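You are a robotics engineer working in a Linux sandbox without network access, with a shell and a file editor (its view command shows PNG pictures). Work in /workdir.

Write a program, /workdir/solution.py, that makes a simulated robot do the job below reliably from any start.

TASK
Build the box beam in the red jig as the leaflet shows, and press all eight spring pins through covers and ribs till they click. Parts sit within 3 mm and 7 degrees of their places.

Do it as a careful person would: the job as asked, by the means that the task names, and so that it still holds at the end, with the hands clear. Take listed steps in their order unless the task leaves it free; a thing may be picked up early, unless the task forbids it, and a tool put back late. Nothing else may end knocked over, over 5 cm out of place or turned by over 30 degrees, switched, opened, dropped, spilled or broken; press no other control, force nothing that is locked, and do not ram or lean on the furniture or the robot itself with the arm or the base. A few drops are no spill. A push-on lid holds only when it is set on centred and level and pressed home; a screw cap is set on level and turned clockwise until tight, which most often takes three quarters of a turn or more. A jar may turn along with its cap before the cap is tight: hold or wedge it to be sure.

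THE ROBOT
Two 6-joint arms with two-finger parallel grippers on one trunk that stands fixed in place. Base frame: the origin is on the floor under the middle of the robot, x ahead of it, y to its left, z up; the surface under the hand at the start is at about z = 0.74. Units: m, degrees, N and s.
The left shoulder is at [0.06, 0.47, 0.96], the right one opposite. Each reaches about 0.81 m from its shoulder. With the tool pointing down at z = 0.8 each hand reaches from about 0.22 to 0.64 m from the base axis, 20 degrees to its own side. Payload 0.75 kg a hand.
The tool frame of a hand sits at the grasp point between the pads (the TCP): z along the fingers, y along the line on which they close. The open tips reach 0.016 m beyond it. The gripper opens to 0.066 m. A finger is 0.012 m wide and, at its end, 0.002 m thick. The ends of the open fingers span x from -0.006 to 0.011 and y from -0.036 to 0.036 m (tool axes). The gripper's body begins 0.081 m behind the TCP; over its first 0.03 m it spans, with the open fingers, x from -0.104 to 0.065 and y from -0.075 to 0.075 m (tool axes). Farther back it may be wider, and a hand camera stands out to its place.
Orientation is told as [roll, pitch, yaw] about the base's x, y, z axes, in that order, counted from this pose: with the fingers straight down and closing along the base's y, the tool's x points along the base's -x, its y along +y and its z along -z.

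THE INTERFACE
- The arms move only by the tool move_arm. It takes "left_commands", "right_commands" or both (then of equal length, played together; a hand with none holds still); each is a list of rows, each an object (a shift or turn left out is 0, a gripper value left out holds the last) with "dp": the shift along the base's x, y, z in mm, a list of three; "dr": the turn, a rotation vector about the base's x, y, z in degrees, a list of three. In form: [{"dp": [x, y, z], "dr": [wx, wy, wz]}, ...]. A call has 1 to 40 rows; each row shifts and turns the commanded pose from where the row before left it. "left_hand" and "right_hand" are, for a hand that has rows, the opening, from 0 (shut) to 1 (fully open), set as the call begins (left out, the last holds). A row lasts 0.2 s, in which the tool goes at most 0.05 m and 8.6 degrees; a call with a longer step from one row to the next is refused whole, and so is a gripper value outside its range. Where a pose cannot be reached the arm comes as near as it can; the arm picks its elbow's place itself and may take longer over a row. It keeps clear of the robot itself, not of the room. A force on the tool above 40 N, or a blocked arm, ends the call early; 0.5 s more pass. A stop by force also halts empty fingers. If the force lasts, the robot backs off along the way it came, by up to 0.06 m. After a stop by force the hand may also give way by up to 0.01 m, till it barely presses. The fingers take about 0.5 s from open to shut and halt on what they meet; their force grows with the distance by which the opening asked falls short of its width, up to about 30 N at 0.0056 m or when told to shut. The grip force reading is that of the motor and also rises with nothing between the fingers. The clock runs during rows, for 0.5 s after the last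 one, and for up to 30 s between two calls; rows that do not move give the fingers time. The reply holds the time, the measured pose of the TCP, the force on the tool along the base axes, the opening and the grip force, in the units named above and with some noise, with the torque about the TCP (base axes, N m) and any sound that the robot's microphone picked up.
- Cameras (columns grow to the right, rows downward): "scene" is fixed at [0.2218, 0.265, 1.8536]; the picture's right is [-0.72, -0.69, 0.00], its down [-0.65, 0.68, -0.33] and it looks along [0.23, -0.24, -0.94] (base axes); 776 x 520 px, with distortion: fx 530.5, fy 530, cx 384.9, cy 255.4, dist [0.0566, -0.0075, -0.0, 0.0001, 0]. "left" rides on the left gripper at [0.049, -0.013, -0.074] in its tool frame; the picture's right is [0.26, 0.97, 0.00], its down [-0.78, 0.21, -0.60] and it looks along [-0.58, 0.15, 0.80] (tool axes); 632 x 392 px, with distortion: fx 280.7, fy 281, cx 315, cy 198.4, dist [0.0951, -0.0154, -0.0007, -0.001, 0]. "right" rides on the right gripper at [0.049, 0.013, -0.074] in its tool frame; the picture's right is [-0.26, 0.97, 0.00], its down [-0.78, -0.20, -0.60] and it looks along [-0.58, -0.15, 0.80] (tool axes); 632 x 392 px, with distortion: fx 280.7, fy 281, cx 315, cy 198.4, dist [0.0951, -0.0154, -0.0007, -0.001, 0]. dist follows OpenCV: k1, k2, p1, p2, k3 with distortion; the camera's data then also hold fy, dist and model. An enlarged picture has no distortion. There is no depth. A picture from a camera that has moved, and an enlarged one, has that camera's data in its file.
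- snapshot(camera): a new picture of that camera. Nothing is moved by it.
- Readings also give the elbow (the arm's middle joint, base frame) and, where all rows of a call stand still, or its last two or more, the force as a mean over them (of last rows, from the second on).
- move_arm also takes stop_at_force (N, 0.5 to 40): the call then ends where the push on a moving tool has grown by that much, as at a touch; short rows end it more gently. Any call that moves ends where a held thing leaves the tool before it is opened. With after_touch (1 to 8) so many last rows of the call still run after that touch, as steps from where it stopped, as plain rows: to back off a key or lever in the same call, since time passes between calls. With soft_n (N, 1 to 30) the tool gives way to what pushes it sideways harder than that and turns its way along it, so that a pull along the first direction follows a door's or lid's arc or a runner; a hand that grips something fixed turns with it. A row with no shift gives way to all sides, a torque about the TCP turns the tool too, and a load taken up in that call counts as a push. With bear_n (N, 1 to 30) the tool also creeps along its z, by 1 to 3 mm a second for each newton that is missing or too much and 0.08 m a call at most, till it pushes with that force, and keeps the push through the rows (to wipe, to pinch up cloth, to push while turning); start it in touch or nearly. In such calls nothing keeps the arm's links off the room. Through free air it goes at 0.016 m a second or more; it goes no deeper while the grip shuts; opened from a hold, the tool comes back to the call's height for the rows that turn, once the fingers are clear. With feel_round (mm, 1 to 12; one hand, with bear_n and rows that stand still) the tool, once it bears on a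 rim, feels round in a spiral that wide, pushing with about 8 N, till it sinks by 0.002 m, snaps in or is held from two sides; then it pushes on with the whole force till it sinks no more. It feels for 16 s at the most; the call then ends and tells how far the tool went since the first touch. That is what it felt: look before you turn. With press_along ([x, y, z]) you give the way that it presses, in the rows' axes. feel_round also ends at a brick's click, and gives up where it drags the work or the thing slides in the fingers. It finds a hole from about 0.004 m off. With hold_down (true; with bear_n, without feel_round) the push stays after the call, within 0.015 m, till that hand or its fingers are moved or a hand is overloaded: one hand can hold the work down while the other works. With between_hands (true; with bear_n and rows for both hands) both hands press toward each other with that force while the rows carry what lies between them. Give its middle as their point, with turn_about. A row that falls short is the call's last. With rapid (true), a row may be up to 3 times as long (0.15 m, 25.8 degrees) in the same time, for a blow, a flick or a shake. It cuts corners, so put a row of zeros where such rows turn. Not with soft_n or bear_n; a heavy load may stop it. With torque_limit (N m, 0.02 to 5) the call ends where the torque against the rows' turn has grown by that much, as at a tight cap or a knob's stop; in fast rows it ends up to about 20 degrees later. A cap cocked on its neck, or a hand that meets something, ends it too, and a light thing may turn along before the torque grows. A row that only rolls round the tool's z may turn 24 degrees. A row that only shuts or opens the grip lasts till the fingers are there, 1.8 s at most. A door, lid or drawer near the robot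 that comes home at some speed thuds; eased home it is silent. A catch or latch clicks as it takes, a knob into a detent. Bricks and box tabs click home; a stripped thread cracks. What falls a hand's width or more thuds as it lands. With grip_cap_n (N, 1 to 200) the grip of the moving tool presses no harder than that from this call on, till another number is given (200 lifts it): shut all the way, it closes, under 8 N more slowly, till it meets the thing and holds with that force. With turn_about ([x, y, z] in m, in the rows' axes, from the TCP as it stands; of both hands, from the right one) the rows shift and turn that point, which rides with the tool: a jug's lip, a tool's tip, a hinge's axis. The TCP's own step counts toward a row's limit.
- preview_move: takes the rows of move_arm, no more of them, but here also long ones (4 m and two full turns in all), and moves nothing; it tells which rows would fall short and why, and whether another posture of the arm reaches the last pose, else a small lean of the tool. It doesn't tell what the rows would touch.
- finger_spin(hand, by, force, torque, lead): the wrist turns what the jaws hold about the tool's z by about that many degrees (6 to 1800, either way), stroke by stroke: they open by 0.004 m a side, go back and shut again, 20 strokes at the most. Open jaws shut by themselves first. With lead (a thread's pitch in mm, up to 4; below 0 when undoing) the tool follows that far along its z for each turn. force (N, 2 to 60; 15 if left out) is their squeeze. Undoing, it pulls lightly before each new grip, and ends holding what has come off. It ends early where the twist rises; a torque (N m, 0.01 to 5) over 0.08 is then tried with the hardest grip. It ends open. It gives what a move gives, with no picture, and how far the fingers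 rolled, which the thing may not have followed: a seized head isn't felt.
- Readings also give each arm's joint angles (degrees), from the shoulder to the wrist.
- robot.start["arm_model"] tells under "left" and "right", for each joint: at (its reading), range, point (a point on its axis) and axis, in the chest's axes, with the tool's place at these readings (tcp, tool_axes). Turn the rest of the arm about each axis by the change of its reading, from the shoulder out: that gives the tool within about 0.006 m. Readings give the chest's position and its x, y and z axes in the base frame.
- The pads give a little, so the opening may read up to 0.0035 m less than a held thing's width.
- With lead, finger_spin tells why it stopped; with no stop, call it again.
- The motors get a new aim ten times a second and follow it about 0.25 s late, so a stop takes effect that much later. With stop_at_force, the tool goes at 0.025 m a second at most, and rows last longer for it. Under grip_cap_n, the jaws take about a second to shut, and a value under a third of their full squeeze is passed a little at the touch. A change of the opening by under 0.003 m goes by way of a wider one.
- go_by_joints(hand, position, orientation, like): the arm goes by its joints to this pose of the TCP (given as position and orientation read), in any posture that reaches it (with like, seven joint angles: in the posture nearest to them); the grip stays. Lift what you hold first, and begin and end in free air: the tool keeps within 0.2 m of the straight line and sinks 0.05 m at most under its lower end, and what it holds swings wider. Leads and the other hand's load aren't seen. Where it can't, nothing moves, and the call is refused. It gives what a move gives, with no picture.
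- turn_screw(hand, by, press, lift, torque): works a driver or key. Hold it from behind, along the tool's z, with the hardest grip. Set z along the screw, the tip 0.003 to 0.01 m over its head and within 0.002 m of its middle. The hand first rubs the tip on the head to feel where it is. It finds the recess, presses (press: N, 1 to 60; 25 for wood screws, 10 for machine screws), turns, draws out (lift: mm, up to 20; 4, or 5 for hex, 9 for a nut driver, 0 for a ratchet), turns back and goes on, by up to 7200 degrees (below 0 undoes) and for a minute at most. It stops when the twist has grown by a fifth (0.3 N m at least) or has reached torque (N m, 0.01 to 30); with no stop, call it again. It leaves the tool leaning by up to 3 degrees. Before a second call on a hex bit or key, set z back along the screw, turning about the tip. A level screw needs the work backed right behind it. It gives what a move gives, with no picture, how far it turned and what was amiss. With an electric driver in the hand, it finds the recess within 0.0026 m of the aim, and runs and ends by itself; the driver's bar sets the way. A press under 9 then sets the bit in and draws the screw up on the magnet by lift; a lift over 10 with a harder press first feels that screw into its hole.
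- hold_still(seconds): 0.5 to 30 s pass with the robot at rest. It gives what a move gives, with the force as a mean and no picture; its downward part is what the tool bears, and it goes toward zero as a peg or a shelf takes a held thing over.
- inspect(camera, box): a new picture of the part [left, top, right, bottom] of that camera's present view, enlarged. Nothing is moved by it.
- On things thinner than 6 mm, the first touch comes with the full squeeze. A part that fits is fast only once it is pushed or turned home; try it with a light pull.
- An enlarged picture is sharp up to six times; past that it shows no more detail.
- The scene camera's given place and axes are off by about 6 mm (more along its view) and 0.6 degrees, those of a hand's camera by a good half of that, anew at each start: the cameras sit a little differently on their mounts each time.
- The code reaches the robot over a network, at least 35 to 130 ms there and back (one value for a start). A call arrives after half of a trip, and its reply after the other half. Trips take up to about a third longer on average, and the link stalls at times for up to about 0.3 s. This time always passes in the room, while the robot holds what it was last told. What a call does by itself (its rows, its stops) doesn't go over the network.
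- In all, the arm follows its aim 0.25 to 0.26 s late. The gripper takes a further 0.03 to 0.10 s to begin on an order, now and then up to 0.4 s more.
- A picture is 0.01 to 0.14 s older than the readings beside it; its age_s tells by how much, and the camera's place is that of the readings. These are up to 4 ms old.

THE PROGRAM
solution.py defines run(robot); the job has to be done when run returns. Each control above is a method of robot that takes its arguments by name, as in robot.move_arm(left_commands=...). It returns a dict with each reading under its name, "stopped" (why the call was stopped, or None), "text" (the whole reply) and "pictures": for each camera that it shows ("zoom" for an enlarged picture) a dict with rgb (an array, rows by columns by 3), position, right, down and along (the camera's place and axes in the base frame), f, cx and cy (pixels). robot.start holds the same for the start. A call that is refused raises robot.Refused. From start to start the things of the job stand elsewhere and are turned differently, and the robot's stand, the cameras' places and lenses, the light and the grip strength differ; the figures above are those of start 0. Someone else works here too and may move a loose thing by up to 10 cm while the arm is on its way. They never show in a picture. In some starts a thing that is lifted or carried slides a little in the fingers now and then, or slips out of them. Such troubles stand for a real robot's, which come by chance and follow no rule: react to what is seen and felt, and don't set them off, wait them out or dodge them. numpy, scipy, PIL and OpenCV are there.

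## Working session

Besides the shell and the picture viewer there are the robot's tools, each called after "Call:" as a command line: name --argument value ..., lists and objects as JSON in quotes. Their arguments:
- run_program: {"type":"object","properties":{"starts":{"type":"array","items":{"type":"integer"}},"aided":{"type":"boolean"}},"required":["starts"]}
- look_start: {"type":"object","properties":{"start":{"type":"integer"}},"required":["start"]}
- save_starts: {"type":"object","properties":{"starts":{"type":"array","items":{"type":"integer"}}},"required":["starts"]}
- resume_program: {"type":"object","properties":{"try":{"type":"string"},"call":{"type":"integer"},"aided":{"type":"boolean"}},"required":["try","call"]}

Start 0 reads:
time: 0.0
left_position: [0.2784, 0.0778, 1.0759]
left_orientation: [0.7, 0.5, -0.3]
left_ft_force: [-0.5, 0.2, 0.1]
left_moment: [0.0, -0.04, 0.02]
left_grip_width: 0.0659
left_grasp_force: 0.1
left_joint angles: [60.8, 19.6, 0.0, 60.3, 0.1, 101.0, 60.6]
left_elbow: [0.1349, 0.3363, 1.223]
right_position: [0.3229, -0.1415, 1.0627]
right_orientation: [-0.7, 0.6, 0.2]
right_ft_force: [-0.2, -0.5, 0.2]
right_moment: [0.03, -0.05, -0.02]
right_grip_width: 0.0659
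right_grasp_force: 0.0
right_joint angles: [51.3, 12.9, 0.0, 72.6, 0.0, 95.4, 51.0]
right_elbow: [0.14, -0.3715, 1.2384]
chest position: [-0.0, -0.0001, 0.9602]
chest axes: [[1.0, 0.0, 0.0], [0.0, 1.0, 0.0], [0.0, 0.0, 1.0]]
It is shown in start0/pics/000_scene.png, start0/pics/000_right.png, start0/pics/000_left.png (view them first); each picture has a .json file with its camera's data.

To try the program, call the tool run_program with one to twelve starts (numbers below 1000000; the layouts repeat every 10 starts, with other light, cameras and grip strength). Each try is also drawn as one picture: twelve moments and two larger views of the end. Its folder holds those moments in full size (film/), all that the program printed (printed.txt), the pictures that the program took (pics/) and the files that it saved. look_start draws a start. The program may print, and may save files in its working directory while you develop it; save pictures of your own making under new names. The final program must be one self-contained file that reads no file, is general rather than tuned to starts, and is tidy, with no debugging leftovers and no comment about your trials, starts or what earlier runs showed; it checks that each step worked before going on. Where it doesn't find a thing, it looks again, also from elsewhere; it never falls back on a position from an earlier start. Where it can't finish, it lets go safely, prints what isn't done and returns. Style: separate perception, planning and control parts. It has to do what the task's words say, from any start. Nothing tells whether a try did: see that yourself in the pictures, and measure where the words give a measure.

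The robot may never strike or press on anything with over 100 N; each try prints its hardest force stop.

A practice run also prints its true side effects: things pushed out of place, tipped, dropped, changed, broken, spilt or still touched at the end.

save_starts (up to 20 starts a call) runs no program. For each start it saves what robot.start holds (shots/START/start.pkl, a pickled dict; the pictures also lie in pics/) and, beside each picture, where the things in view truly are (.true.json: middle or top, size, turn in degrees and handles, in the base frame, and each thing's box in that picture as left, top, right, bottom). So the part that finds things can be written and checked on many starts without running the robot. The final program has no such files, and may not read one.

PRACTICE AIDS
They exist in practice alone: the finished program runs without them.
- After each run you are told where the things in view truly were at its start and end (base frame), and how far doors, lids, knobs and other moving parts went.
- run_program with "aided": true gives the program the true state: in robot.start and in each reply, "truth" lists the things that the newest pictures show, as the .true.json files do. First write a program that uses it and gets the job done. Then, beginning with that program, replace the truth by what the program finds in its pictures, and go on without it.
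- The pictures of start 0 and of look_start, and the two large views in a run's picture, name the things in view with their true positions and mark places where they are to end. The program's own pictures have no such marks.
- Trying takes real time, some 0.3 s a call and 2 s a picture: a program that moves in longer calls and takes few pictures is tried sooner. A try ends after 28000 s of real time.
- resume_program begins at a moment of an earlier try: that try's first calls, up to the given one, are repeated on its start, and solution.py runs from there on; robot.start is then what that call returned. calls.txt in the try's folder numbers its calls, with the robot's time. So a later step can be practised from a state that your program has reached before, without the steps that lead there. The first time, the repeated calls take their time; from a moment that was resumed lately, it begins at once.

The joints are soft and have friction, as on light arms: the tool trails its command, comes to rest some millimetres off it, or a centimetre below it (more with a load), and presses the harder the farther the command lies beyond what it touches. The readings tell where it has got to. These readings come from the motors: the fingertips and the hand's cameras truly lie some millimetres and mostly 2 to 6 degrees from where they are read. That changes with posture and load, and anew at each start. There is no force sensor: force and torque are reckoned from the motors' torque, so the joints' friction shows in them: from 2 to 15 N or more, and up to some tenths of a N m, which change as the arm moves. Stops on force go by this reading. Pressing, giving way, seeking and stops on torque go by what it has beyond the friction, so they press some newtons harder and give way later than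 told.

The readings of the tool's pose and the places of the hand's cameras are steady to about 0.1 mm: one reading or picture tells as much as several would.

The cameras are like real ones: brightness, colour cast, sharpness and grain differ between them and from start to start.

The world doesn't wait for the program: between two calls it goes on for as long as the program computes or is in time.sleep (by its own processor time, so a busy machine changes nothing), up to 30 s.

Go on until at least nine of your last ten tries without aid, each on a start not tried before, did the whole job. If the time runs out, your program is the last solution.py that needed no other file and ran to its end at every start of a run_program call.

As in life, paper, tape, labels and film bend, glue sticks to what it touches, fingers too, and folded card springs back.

```bash
cd /workdir; ls -laR . | head -50; cat start0/pics/*.json; nproc; free -g; python3 -c "import cv2, scipy, numpy; print(cv2.__version__, scipy.__version__, numpy.__version__)"
```

```text
.:
total 16
drwxr-xr-x  4 agent agent 4096 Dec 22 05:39 .
drwxr-xr-x 22 root  root  4096 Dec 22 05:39 ..
drwxr-xr-x  2 agent agent 4096 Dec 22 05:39 pics
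drwxr-xr-x  3 agent agent 4096 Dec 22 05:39 start0

./pics:
total 8
drwxr-xr-x 2 agent agent 4096 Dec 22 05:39 .
drwxr-xr-x 4 agent agent 4096 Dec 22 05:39 ..

./start0:
total 12
drwxr-xr-x 3 agent agent 4096 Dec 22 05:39 .
drwxr-xr-x 4 agent agent 4096 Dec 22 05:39 ..
drwxr-xr-x 2 agent agent 4096 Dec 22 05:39 pics

./start0/pics:
total 1164
drwxr-xr-x 2 agent agent   4096 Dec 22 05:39 .
drwxr-xr-x 3 agent agent   4096 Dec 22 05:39 ..
-rw-r--r-- 1 agent agent    274 Jan  1  1970 000_left.json
-rw-r--r-- 1 agent agent 319746 Jan  1  1970 000_left.png
-rw-r--r-- 1 agent agent    280 Jan  1  1970 000_right.json
-rw-r--r-- 1 agent agent 303761 Jan  1  1970 000_right.png
-rw-r--r-- 1 agent agent    274 Jan  1  1970 000_scene.json
-rw-r--r-- 1 agent agent 537266 Jan  1  1970 000_scene.png
{"position": [0.2297, 0.0646, 1.1494], "right": [-0.2515, 0.9677, 0.0164], "down": [0.7815, 0.193, 0.5934], "along": [0.571, 0.162, -0.8048], "f": 280.7, "cx": 315.0, "cy": 198.4, "fy": 281.0, "dist": [0.0951, -0.0154, -0.0007, -0.001, 0], "model": "radial", "age_s": 0.122}{"position": [0.2754, -0.1277, 1.1372], "right": [0.2523, 0.9676, -0.0125], "down": [0.7824, -0.1963, 0.5911], "along": [0.5695, -0.1588, -0.8065], "f": 280.7, "cx": 315.0, "cy": 198.4, "fy": 281.0, "dist": [0.0951, -0.0154, -0.0007, -0.001, 0], "model": "radial", "age_s": 0.127}{"position": [0.2218, 0.265, 1.8536], "right": [-0.7206, -0.6933, 0.0], "down": [-0.6547, 0.6805, -0.3292], "along": [0.2283, -0.2373, -0.9442], "f": 530.5, "cx": 384.9, "cy": 255.4, "fy": 530.0, "dist": [0.0566, -0.0075, -0.0, 0.0001, 0], "model": "radial", "age_s": 0.109}2
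               total        used        free      shared  buff/cache   available
Mem:               3           0           3           0           0           3
Swap:              0           0           0
4.12.0 1.16.1 2.3.5
```

View /workdir/start0/pics/000_scene.png

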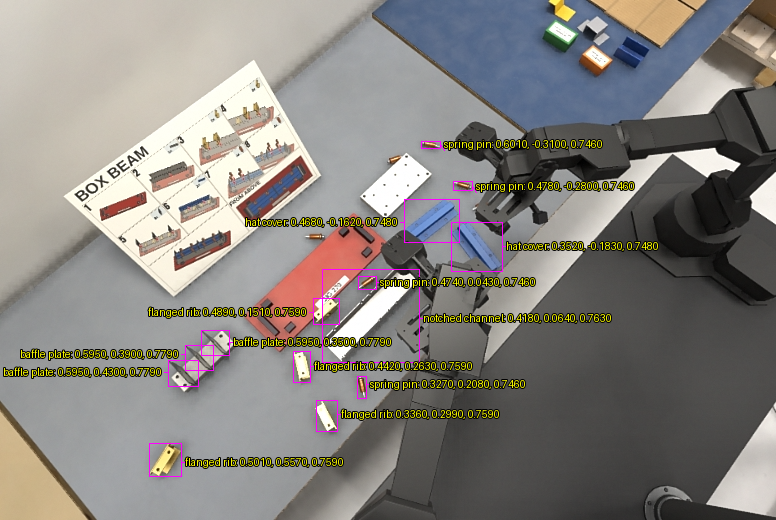

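View /workdir/start0/pics/000_right.png

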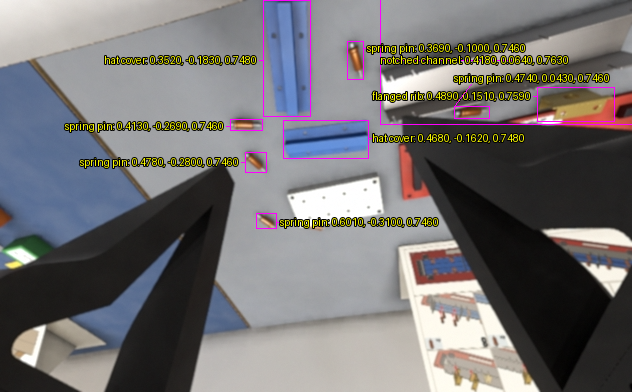

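View /workdir/start0/pics/000_left.png

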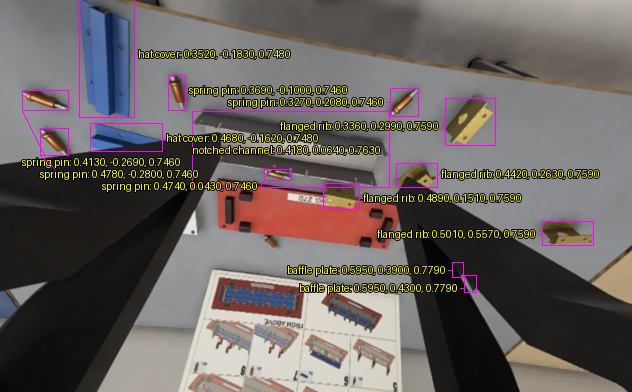

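Call:
save_starts --starts '[0,1,2,3,4,5,6,7,8,9]'

```text
shots/0: start.pkl, pics/000_scene.true.json, pics/000_right.true.json, pics/000_left.true.json
shots/1: start.pkl, pics/000_scene.true.json, pics/000_right.true.json, pics/000_left.true.json
shots/2: start.pkl, pics/000_scene.true.json, pics/000_right.true.json, pics/000_left.true.json
shots/3: start.pkl, pics/000_scene.true.json, pics/000_right.true.json, pics/000_left.true.json
shots/4: start.pkl, pics/000_scene.true.json, pics/000_right.true.json, pics/000_left.true.json
shots/5: start.pkl, pics/000_scene.true.json, pics/000_right.true.json, pics/000_left.true.json
shots/6: start.pkl, pics/000_scene.true.json, pics/000_right.true.json, pics/000_left.true.json
shots/7: start.pkl, pics/000_scene.true.json, pics/000_right.true.json, pics/000_left.true.json
shots/8: start.pkl, pics/000_scene.true.json, pics/000_right.true.json, pics/000_left.true.json
shots/9: start.pkl, pics/000_scene.true.json, pics/000_right.true.json, pics/000_left.true.json
```

```bash
cd /workdir; ls -R shots | head -40; cat shots/0/pics/*scene*.true.json
```

```text
shots:
0
1
2
3
4
5
6
7
8
9

shots/0:
pics
start.pkl

shots/0/pics:
000_left.json
000_left.png
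000_left.true.json
000_right.json
000_right.png
000_right.true.json
000_scene.json
000_scene.png
000_scene.true.json

shots/1:
pics
start.pkl

shots/1/pics:
000_left.json
000_left.png
000_left.true.json
000_right.json
000_right.png
000_right.true.json
000_scene.json
000_scene.png
{"time_s": 0.0, "things": [{"name": "notched channel", "centre": [0.418, 0.064, 0.763], "size": [0.27, 0.054, 0.046], "yaw": -90.0, "tilt": 0, "foot_top_z": [0.74, 0.786], "box": [322, 269, 419, 362]}, {"name": "flanged rib", "centre": [0.489, 0.151, 0.759], "size": [0.018, 0.06, 0.038], "yaw": -4.0, "tilt": 0, "foot_top_z": [0.74, 0.778], "box": [313, 298, 339, 324]}, {"name": "flanged rib", "centre": [0.442, 0.263, 0.759], "size": [0.018, 0.06, 0.038], "yaw": -121.0, "tilt": 0, "foot_top_z": [0.74, 0.778], "box": [293, 351, 310, 382]}, {"name": "flanged rib", "centre": [0.501, 0.557, 0.759], "size": [0.018, 0.06, 0.038], "yaw": -164.0, "tilt": 0, "foot_top_z": [0.74, 0.778], "box": [149, 443, 181, 476]}, {"name": "flanged rib", "centre": [0.336, 0.299, 0.759], "size": [0.018, 0.06, 0.038], "yaw": 74.0, "tilt": 0, "foot_top_z": [0.74, 0.778], "box": [316, 400, 337, 431]}, {"name": "baffle plate", "centre": [0.595, 0.43, 0.779], "size": [0.002, 0.06, 0.066], "yaw": -90.0, "tilt": 0, "foot_top_z": [0.746, 0.812], "box": [168, 360, 198, 386]}, {"name": "baffle plate", "centre": [0.595, 0.39, 0.779], "size": [0.002, 0.06, 0.066], "yaw": -90.0, "tilt": 0, "foot_top_z": [0.746, 0.812], "box": [185, 345, 213, 370]}, {"name": "baffle plate", "centre": [0.595, 0.35, 0.779], "size": [0.002, 0.06, 0.066], "yaw": -90.0, "tilt": 0, "foot_top_z": [0.746, 0.812], "box": [201, 330, 229, 355]}, {"name": "hat cover", "centre": [0.352, -0.183, 0.748], "size": [0.125, 0.049, 0.017], "yaw": -13.0, "tilt": 0, "foot_top_z":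 [0.74, 0.757], "box": [451, 222, 502, 271]}, {"name": "hat cover", "centre": [0.468, -0.162, 0.748], "size": [0.125, 0.049, 0.017], "yaw": -97.0, "tilt": 0, "foot_top_z": [0.74, 0.757], "box": [404, 199, 459, 242]}, {"name": "spring pin", "centre": [0.413, -0.269, 0.746], "size": [0.014, 0.014, 0.045], "yaw": -16.0, "tilt": 87, "foot_top_z": [0.738, 0.754]}, {"name": "spring pin", "centre": [0.327, 0.208, 0.746], "size": [0.014, 0.014, 0.045], "yaw": 57.0, "tilt": 87, "foot_top_z": [0.738, 0.754], "box": [357, 376, 366, 398]}, {"name": "spring pin", "centre": [0.601, -0.31, 0.746], "size": [0.014, 0.014, 0.045], "yaw": 121.0, "tilt": 87, "foot_top_z": [0.738, 0.754], "box": [421, 141, 440, 148]}, {"name": "spring pin", "centre": [0.369, -0.1, 0.746], "size": [0.014, 0.014, 0.045], "yaw": -81.0, "tilt": 87, "foot_top_z": [0.738, 0.754]}, {"name": "spring pin", "centre": [0.478, -0.28, 0.746], "size": [0.014, 0.014, 0.045], "yaw": -67.0, "tilt": 87, "foot_top_z": [0.738, 0.754], "box": [453, 181, 472, 190]}, {"name": "spring pin", "centre": [0.474, 0.043, 0.746], "size": [0.014, 0.014, 0.045], "yaw": 170.0, "tilt": 87, "foot_top_z": [0.736, 0.757], "box": [358, 276, 376, 289]}]}
```

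```bash
cd /workdir; cat > /tmp/a.py <<'E'
import pickle, json, cv2, numpy as np
s=pickle.load(open('shots/0/start.pkl','rb'))
for k,v in s.items():
    if k=='pictures':
        for c,p in v.items(): print(c,{a:(b if a!='rgb' else b.shape) for a,b in p.items()})
    else: print(k,v)
ims=[cv2.imread(f'shots/{i}/pics/000_scene.png') for i in range(10)]
print([i.shape for i in ims])
for i in range(10):
    print(i, open(f'shots/{i}/pics/000_scene.json').read())
E
python3 /tmp/a.py
```

```text
stopped None
text time: 0.0
left_position: [0.2784, 0.0778, 1.0759]
left_orientation: [0.7, 0.5, -0.3]
left_ft_force: [-0.5, 0.2, 0.1]
left_moment: [0.0, -0.04, 0.02]
left_grip_width: 0.0659
left_grasp_force: 0.1
left_joint angles: [60.8, 19.6, 0.0, 60.3, 0.1, 101.0, 60.6]
left_elbow: [0.1349, 0.3363, 1.223]
right_position: [0.3229, -0.1415, 1.0627]
right_orientation: [-0.7, 0.6, 0.2]
right_ft_force: [-0.2, -0.5, 0.2]
right_moment: [0.03, -0.05, -0.02]
right_grip_width: 0.0659
right_grasp_force: 0.0
right_joint angles: [51.3, 12.9, 0.0, 72.6, 0.0, 95.4, 51.0]
right_elbow: [0.14, -0.3715, 1.2384]
chest position: [-0.0, -0.0001, 0.9602]
chest axes: [[1.0, 0.0, 0.0], [0.0, 1.0, 0.0], [0.0, 0.0, 1.0]]
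time 0.0
left_position [0.2784, 0.0778, 1.0759]
left_orientation [0.7, 0.5, -0.3]
left_ft_force [-0.5, 0.2, 0.1]
left_moment [0.0, -0.04, 0.02]
left_grip_width 0.0659
left_grasp_force 0.1
left_joint angles [60.8, 19.6, 0.0, 60.3, 0.1, 101.0, 60.6]
left_elbow [0.1349, 0.3363, 1.223]
right_position [0.3229, -0.1415, 1.0627]
right_orientation [-0.7, 0.6, 0.2]
right_ft_force [-0.2, -0.5, 0.2]
right_moment [0.03, -0.05, -0.02]
right_grip_width 0.0659
right_grasp_force 0.0
right_joint angles [51.3, 12.9, 0.0, 72.6, 0.0, 95.4, 51.0]
right_elbow [0.14, -0.3715, 1.2384]
chest position [-0.0, -0.0001, 0.9602]
chest axes [[1.0, 0.0, 0.0], [0.0, 1.0, 0.0], [0.0, 0.0, 1.0]]
scene {'position': array([0.2218, 0.265 , 1.8536]), 'right': array([-0.7206, -0.6933,  0.    ]), 'down': array([-0.6547,  0.6805, -0.3292]), 'along': array([ 0.2283, -0.2373, -0.9442]), 'f': 530.5, 'cx': 384.9, 'cy': 255.4, 'fy': 530.0, 'dist': array([ 0.0566, -0.0075, -0.    ,  0.0001,  0.    ]), 'model': 'radial', 'age_s': 0.109, 'rgb': (520, 776, 3)}
right {'position': array([ 0.2754, -0.1277,  1.1372]), 'right': array([ 0.2523,  0.9676, -0.0125]), 'down': array([ 0.7824, -0.1963,  0.5911]), 'along': array([ 0.5695, -0.1588, -0.8065]), 'f': 280.7, 'cx': 315.0, 'cy': 198.4, 'fy': 281.0, 'dist': array([ 0.0951, -0.0154, -0.0007, -0.001 ,  0.    ]), 'model': 'radial', 'age_s': 0.127, 'rgb': (392, 632, 3)}
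left {'position': array([0.2297, 0.0646, 1.1494]), 'right': array([-0.2515,  0.9677,  0.0164]), 'down': array([0.7815, 0.193 , 0.5934]), 'along': array([ 0.571 ,  0.162 , -0.8048]), 'f': 280.7, 'cx': 315.0, 'cy': 198.4, 'fy': 281.0, 'dist': array([ 0.0951, -0.0154, -0.0007, -0.001 ,  0.    ]), 'model': 'radial', 'age_s': 0.122, 'rgb': (392, 632, 3)}
arm_model {'left': {'at': [60.84, 19.56, 0.0, 60.31, 0.12, 101.02, 60.56], 'range': [[-175.0, 175.0], [-104.0, 70.0], [0.0, 0.0], [2.0, 178.0], [-175.0, 175.0], [-105.0, 126.0], [-175.0, 175.0]], 'point': [[0.06, 0.47, -0.048], [0.06, 0.47, 0.0], [0.06, 0.47, 0.0], [0.1363, 0.3333, 0.2628], [0.2322, 0.1614, 0.2979], [0.2802, 0.0754, 0.3155], [0.2792, 0.0767, 0.2108]], 'axis': [[0.0, 0.0, -1.0], [0.8732, 0.4873, 0.0], [0.0, 0.0, 0.0], [0.8732, 0.4873, 0.0], [-0.4797, 0.8596, -0.1759], [0.8734, 0.487, -0.0021], [0.0094, -0.0124, 0.9999]], 'slides': [False, False, False, False, False, False, False], 'tcp': [0.2784, 0.0779, 0.1158], 'tool_axes': [[-1.0, 0.0044, 0.0086], [0.0045, 0.9999, 0.0124], [-0.0086, 0.0124, -0.9999]]}, 'right': {'at': [51.29, 12.94, 0.0, 72.59, 0.02, 95.44, 51.02], 'range': [[-175.0, 175.0], [-104.0, 70.0], [0.0, 0.0], [2.0, 178.0], [-175.0, 175.0], [-105.0, 126.0], [-175.0, 175.0]], 'point': [[0.06, -0.47, -0.048], [0.06, -0.47, 0.0], [0.06, -0.47, 0.0], [0.1383, -0.3723, 0.2791], [0.263, -0.2167, 0.2947], [0.3253, -0.1389, 0.3024], [0.3242, -0.1403, 0.1977]], 'axis': [[0.0, 0.0, 1.0], [-0.7804, 0.6253, 0.0], [0.0, 0.0, 0.0], [-0.7804, 0.6253, 0.0], [0.6234, 0.778, 0.078], [-0.7804, 0.6253, 0.0004], [-0.0109, -0.013, -0.9999]], 'slides': [False, False, False, False, False, False, False], 'tcp': [0.3232, -0.1415, 0.1027], 'tool_axes': [[-0.9999, -0.004, 0.0102], [-0.0042, 0.9999, -0.0129], [-0.0101, -0.013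, -0.9999]]}}
[(520, 776, 3), (520, 776, 3), (520, 776, 3), (520, 776, 3), (520, 776, 3), (520, 776, 3), (520, 776, 3), (520, 776, 3), (520, 776, 3), (520, 776, 3)]
0 {"position": [0.2218, 0.265, 1.8536], "right": [-0.7206, -0.6933, 0.0], "down": [-0.6547, 0.6805, -0.3292], "along": [0.2283, -0.2373, -0.9442], "f": 530.5, "cx": 384.9, "cy": 255.4, "fy": 530.0, "dist": [0.0566, -0.0075, -0.0, 0.0001, 0], "model": "radial", "age_s": 0.109}
1 {"position": [0.1288, 0.1406, 2.12], "right": [-0.3894, -0.9211, 0.0], "down": [-0.8907, 0.3766, -0.2546], "along": [0.2345, -0.0992, -0.967], "f": 641.5, "cx": 384.9, "cy": 255.4, "fy": 640.9, "dist": [0.0566, -0.0075, -0.0, 0.0001, 0], "model": "radial", "age_s": 0.031}
2 {"position": [0.0331, -0.3716, 2.113], "right": [0.6808, -0.7325, 0.0], "down": [-0.6752, -0.6275, -0.3878], "along": [0.284, 0.264, -0.9218], "f": 701.0, "cx": 384.9, "cy": 255.4, "fy": 700.4, "dist": [0.0566, -0.0075, -0.0, 0.0001, 0], "model": "radial", "age_s": 0.06}
3 {"position": [0.1522, 0.7274, 1.4944], "right": [-0.9266, -0.376, 0.0], "down": [-0.2512, 0.6189, -0.7442], "along": [0.2799, -0.6896, -0.6679], "f": 701.0, "cx": 384.9, "cy": 255.4, "fy": 700.4, "dist": [0.0566, -0.0075, -0.0, 0.0001, 0], "model": "radial", "age_s": 0.102}
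4 {"position": [0.053, 0.0129, 2.2101], "right": [-0.1625, -0.9867, 0.0], "down": [-0.9579, 0.1578, -0.2398], "along": [0.2366, -0.039, -0.9708], "f": 701.0, "cx": 384.9, "cy": 255.4, "fy": 700.4, "dist": [0.0566, -0.0075, -0.0, 0.0001, 0], "model": "radial", "age_s": 0.112}
5 {"position": [0.2937, -0.0361, 1.8286], "right": [0.2867, -0.958, 0.0], "down": [-0.9535, -0.2854, -0.0969], "along": [0.0928, 0.0278, -0.9953], "f": 471.3, "cx": 384.9, "cy": 255.4, "fy": 470.9, "dist": [0.0566, -0.0075, -0.0, 0.0001, 0], "model": "radial", "age_s": 0.066}
6 {"position": [0.2012, 0.2178, 1.8185], "right": [-0.7061, -0.7081, 0.0], "down": [-0.6894, 0.6874, -0.2284], "along": [0.1617, -0.1613, -0.9736], "f": 510.9, "cx": 384.9, "cy": 255.4, "fy": 510.4, "dist": [0.0566, -0.0075, -0.0, 0.0001, 0], "model": "radial", "age_s": 0.132}
7 {"position": [0.1042, 0.1584, 1.8205], "right": [-0.642, -0.7667, 0.0], "down": [-0.7028, 0.5884, -0.3999], "along": [0.3066, -0.2567, -0.9165], "f": 685.1, "cx": 384.9, "cy": 255.4, "fy": 684.5, "dist": [0.0566, -0.0075, -0.0, 0.0001, 0], "model": "radial", "age_s": 0.089}
8 {"position": [0.1582, 0.0834, 1.8705], "right": [-0.5368, -0.8437, 0.0], "down": [-0.8149, 0.5185, -0.2593], "along": [0.2187, -0.1392, -0.9658], "f": 580.2, "cx": 384.9, "cy": 255.4, "fy": 579.7, "dist": [0.0566, -0.0075, -0.0, 0.0001, 0], "model": "radial", "age_s": 0.065}
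9 {"position": [-0.1051, -0.0474, 2.1553], "right": [0.1113, -0.9938, 0.0], "down": [-0.921, -0.1031, -0.3758], "along": [0.3734, 0.0418, -0.9267], "f": 701.0, "cx": 384.9, "cy": 255.4, "fy": 700.4, "dist": [0.0566, -0.0075, -0.0, 0.0001, 0], "model": "radial", "age_s": 0.056}
```

```bash
cd /workdir; cat > solution.py <<'E'
import pickle
def run(robot):
    print(dir(robot))
    r=robot.inspect(camera="scene", box=[60,50,330,300])
    print(r["text"])
    for b in ([60,150,190,260],[140,90,270,200],[120,190,250,300],[200,120,330,230],[190,50,320,160],[240,205,400,355],[310,260,430,370],[150,320,250,400],[350,130,500,280],[280,340,380,440]):
        r=robot.inspect(camera="scene", box=b)
    print({k:v for k,v in r["pictures"]["zoom"].items() if k!="rgb"}, r["pictures"]["zoom"]["rgb"].shape)
E
```

```text
(no output)
```

Call:
run_program --starts '[0]' --aided true

```text
start 0: the program ran to its end; ended at 1 s after 11 calls; force stops 0; side effects: none; picture: runs/002_start0/film.png
truly, at the start (base frame, m): notched channel middle [0.418, 0.064, 0.763], turned -90.0 degrees; flanged rib middle [0.489, 0.151, 0.759], turned -4.0 degrees; flanged rib middle [0.442, 0.263, 0.759], turned -121.0 degrees; flanged rib middle [0.501, 0.557, 0.759], turned -164.0 degrees; flanged rib middle [0.336, 0.299, 0.759], turned 74.0 degrees; baffle plate middle [0.595, 0.43, 0.779], turned -90.0 degrees; baffle plate middle [0.595, 0.39, 0.779], turned -90.0 degrees; baffle plate middle [0.595, 0.35, 0.779], turned -90.0 degrees; hat cover middle [0.352, -0.183, 0.748], turned -13.0 degrees; hat cover middle [0.468, -0.162, 0.748], turned -97.0 degrees; spring pin middle [0.413, -0.269, 0.746], turned -16.0 degrees; spring pin middle [0.327, 0.208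, 0.746], turned 57.0 degrees; spring pin middle [0.601, -0.31, 0.746], turned 121.0 degrees; spring pin middle [0.369, -0.1, 0.746], turned -81.0 degrees; spring pin middle [0.478, -0.28, 0.746], turned -67.0 degrees; spring pin middle [0.474, 0.043, 0.746], turned 170.0 degrees
truly, at the end (base frame, m): notched channel middle [0.418, 0.064, 0.763], turned -90.0 degrees; flanged rib middle [0.489, 0.151, 0.759], turned -4.0 degrees; flanged rib middle [0.442, 0.263, 0.759], turned -121.0 degrees; flanged rib middle [0.501, 0.557, 0.759], turned -164.0 degrees; flanged rib middle [0.336, 0.299, 0.759], turned 74.0 degrees; baffle plate middle [0.595, 0.43, 0.779], turned -90.0 degrees; baffle plate middle [0.595, 0.39, 0.779], turned -90.0 degrees; baffle plate middle [0.595, 0.35, 0.779], turned -90.0 degrees; hat cover middle [0.352, -0.183, 0.748], turned -13.0 degrees; hat cover middle [0.468, -0.162, 0.748], turned -97.0 degrees; spring pin middle [0.413, -0.269, 0.746], turned -16.0 degrees; spring pin middle [0.327, 0.208, 0.746], turned 57.0 degrees; spring pin middle [0.601, -0.31, 0.746], turned 121.0 degrees; spring pin middle [0.369, -0.1, 0.746], turned -81.0 degrees; spring pin middle [0.478, -0.28, 0.746], turned -67.0 degrees; spring pin middle [0.474, 0.043, 0.746], turned 170.0 degrees
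['Refused', '__class__', '__delattr__', '__dict__', '__dir__', '__doc__', '__eq__', '__firstlineno__', '__format__', '__ge__', '__getattr__', '__getattribute__', '__getstate__', '__gt__', '__hash__', '__init__', '__init_subclass__', '__le__', '__lt__', '__module__', '__ne__', '__new__', '__reduce__', '__reduce_ex__', '__repr__', '__setattr__', '__sizeof__', '__static_attributes__', '__str__', '__subclasshook__', '__weakref__', '_answer', '_n', 'start']
2.09 times; it has an f, cx and cy of its own
{'position': array([0.2218, 0.265 , 1.8536]), 'right': array([-0.7206, -0.6933,  0.    ]), 'down': array([-0.6547,  0.6805, -0.3292]), 'along': array([ 0.2283, -0.2373, -0.9442]), 'f': 2780.9, 'cx': 674.7, 'cy': -442.6, 'age_s': 0.11} (519, 776, 3)
```

```bash
cd /workdir; ls -R runs | head -70; cat runs/002_start0/calls.txt
```

```text
runs:
002_start0

runs/002_start0:
calls.txt
film
film.png
pics
printed.txt
solution.py

runs/002_start0/film:
00_0s.png
01_0s.png
02_0s.png
03_0s.png
04_0s.png
05_0s.png
06_1s.png
07_1s.png
08_1s.png
09_1s.png
10_1s.png
11_1s.png

runs/002_start0/pics:
000_left.json
000_left.png
000_right.json
000_right.png
000_scene.json
000_scene.png
001_zoom.json
001_zoom.png
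002_zoom.json
002_zoom.png
003_zoom.json
003_zoom.png
004_zoom.json
004_zoom.png
005_zoom.json
005_zoom.png
006_zoom.json
006_zoom.png
007_zoom.json
007_zoom.png
008_zoom.json
008_zoom.png
009_zoom.json
009_zoom.png
010_zoom.json
010_zoom.png
011_zoom.json
011_zoom.png
1 0.1 s inspect
2 0.1 s inspect
3 0.1 s inspect
4 0.2 s inspect
5 0.3 s inspect
6 0.3 s inspect
7 0.3 s inspect
8 0.4 s inspect
9 0.5 s inspect
10 0.5 s inspect
11 0.6 s inspect
```

View /workdir/runs/002_start0/film.png

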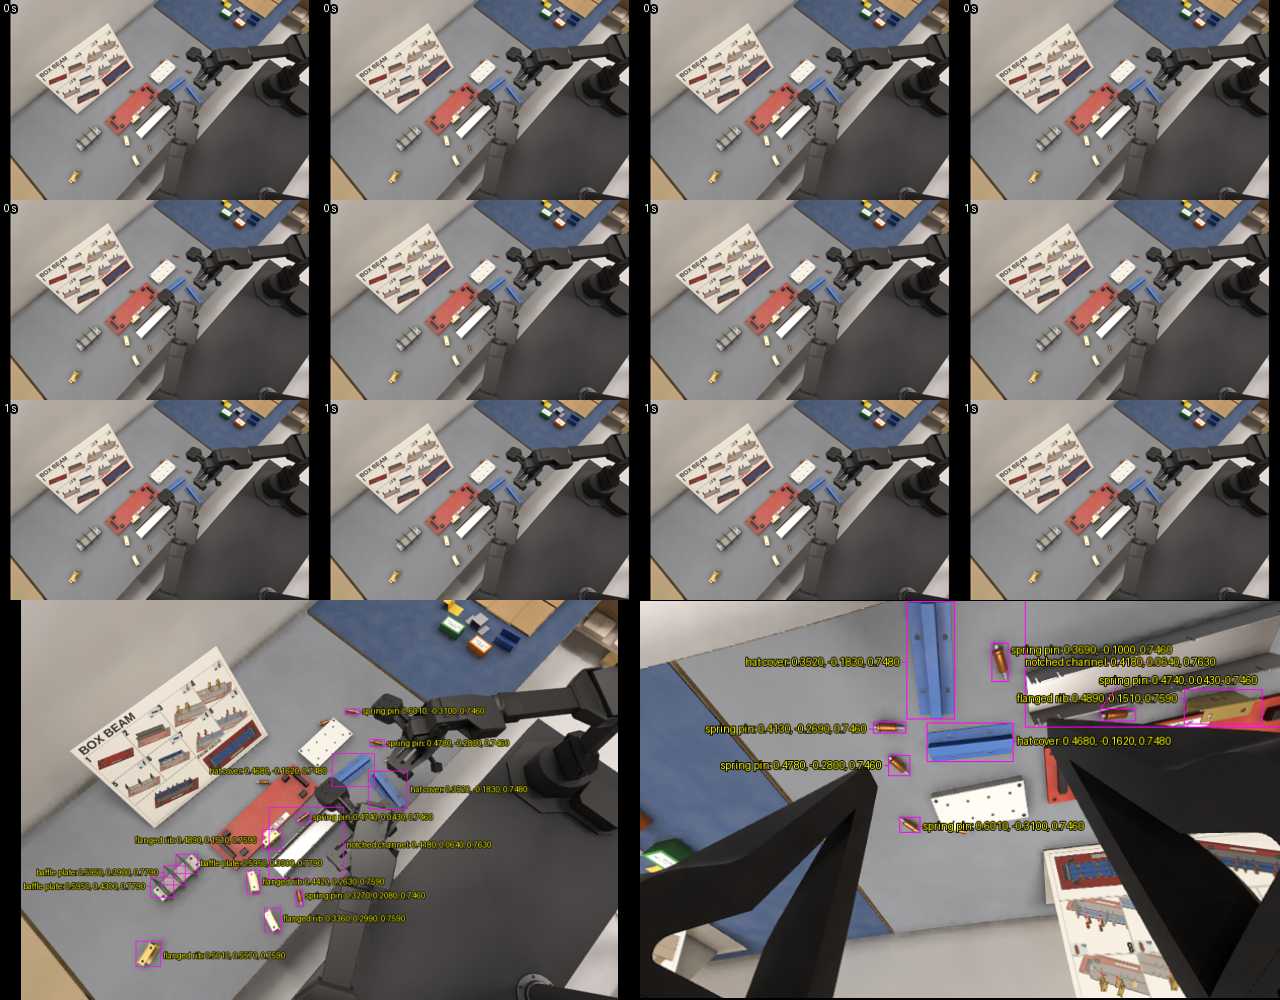

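View /workdir/runs/002_start0/pics/001_zoom.png

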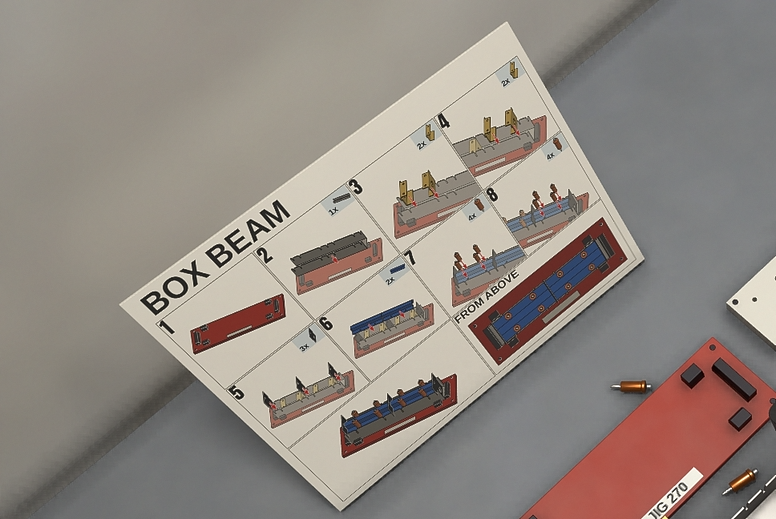

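```bash
cd /workdir/runs/002_start0/pics; python3 -c "
import cv2,numpy as np
ims=[cv2.imread(f'{i:03d}_zoom.png') for i in range(2,12)]
print([i.shape for i in ims])
ims=[cv2.resize(i,(776,520)) for i in ims]
cv2.imwrite('/tmp/m1.png',np.vstack([np.hstack(ims[0:2]),np.hstack(ims[2:4])]))
cv2.imwrite('/tmp/m2.png',np.vstack([np.hstack(ims[5:7]),np.hstack(ims[7:9])]))
"
```

```text
[(519, 776, 3), (519, 776, 3), (519, 776, 3), (519, 776, 3), (519, 776, 3), (519, 776, 3), (519, 776, 3), (519, 776, 3), (519, 776, 3), (519, 776, 3)]
```

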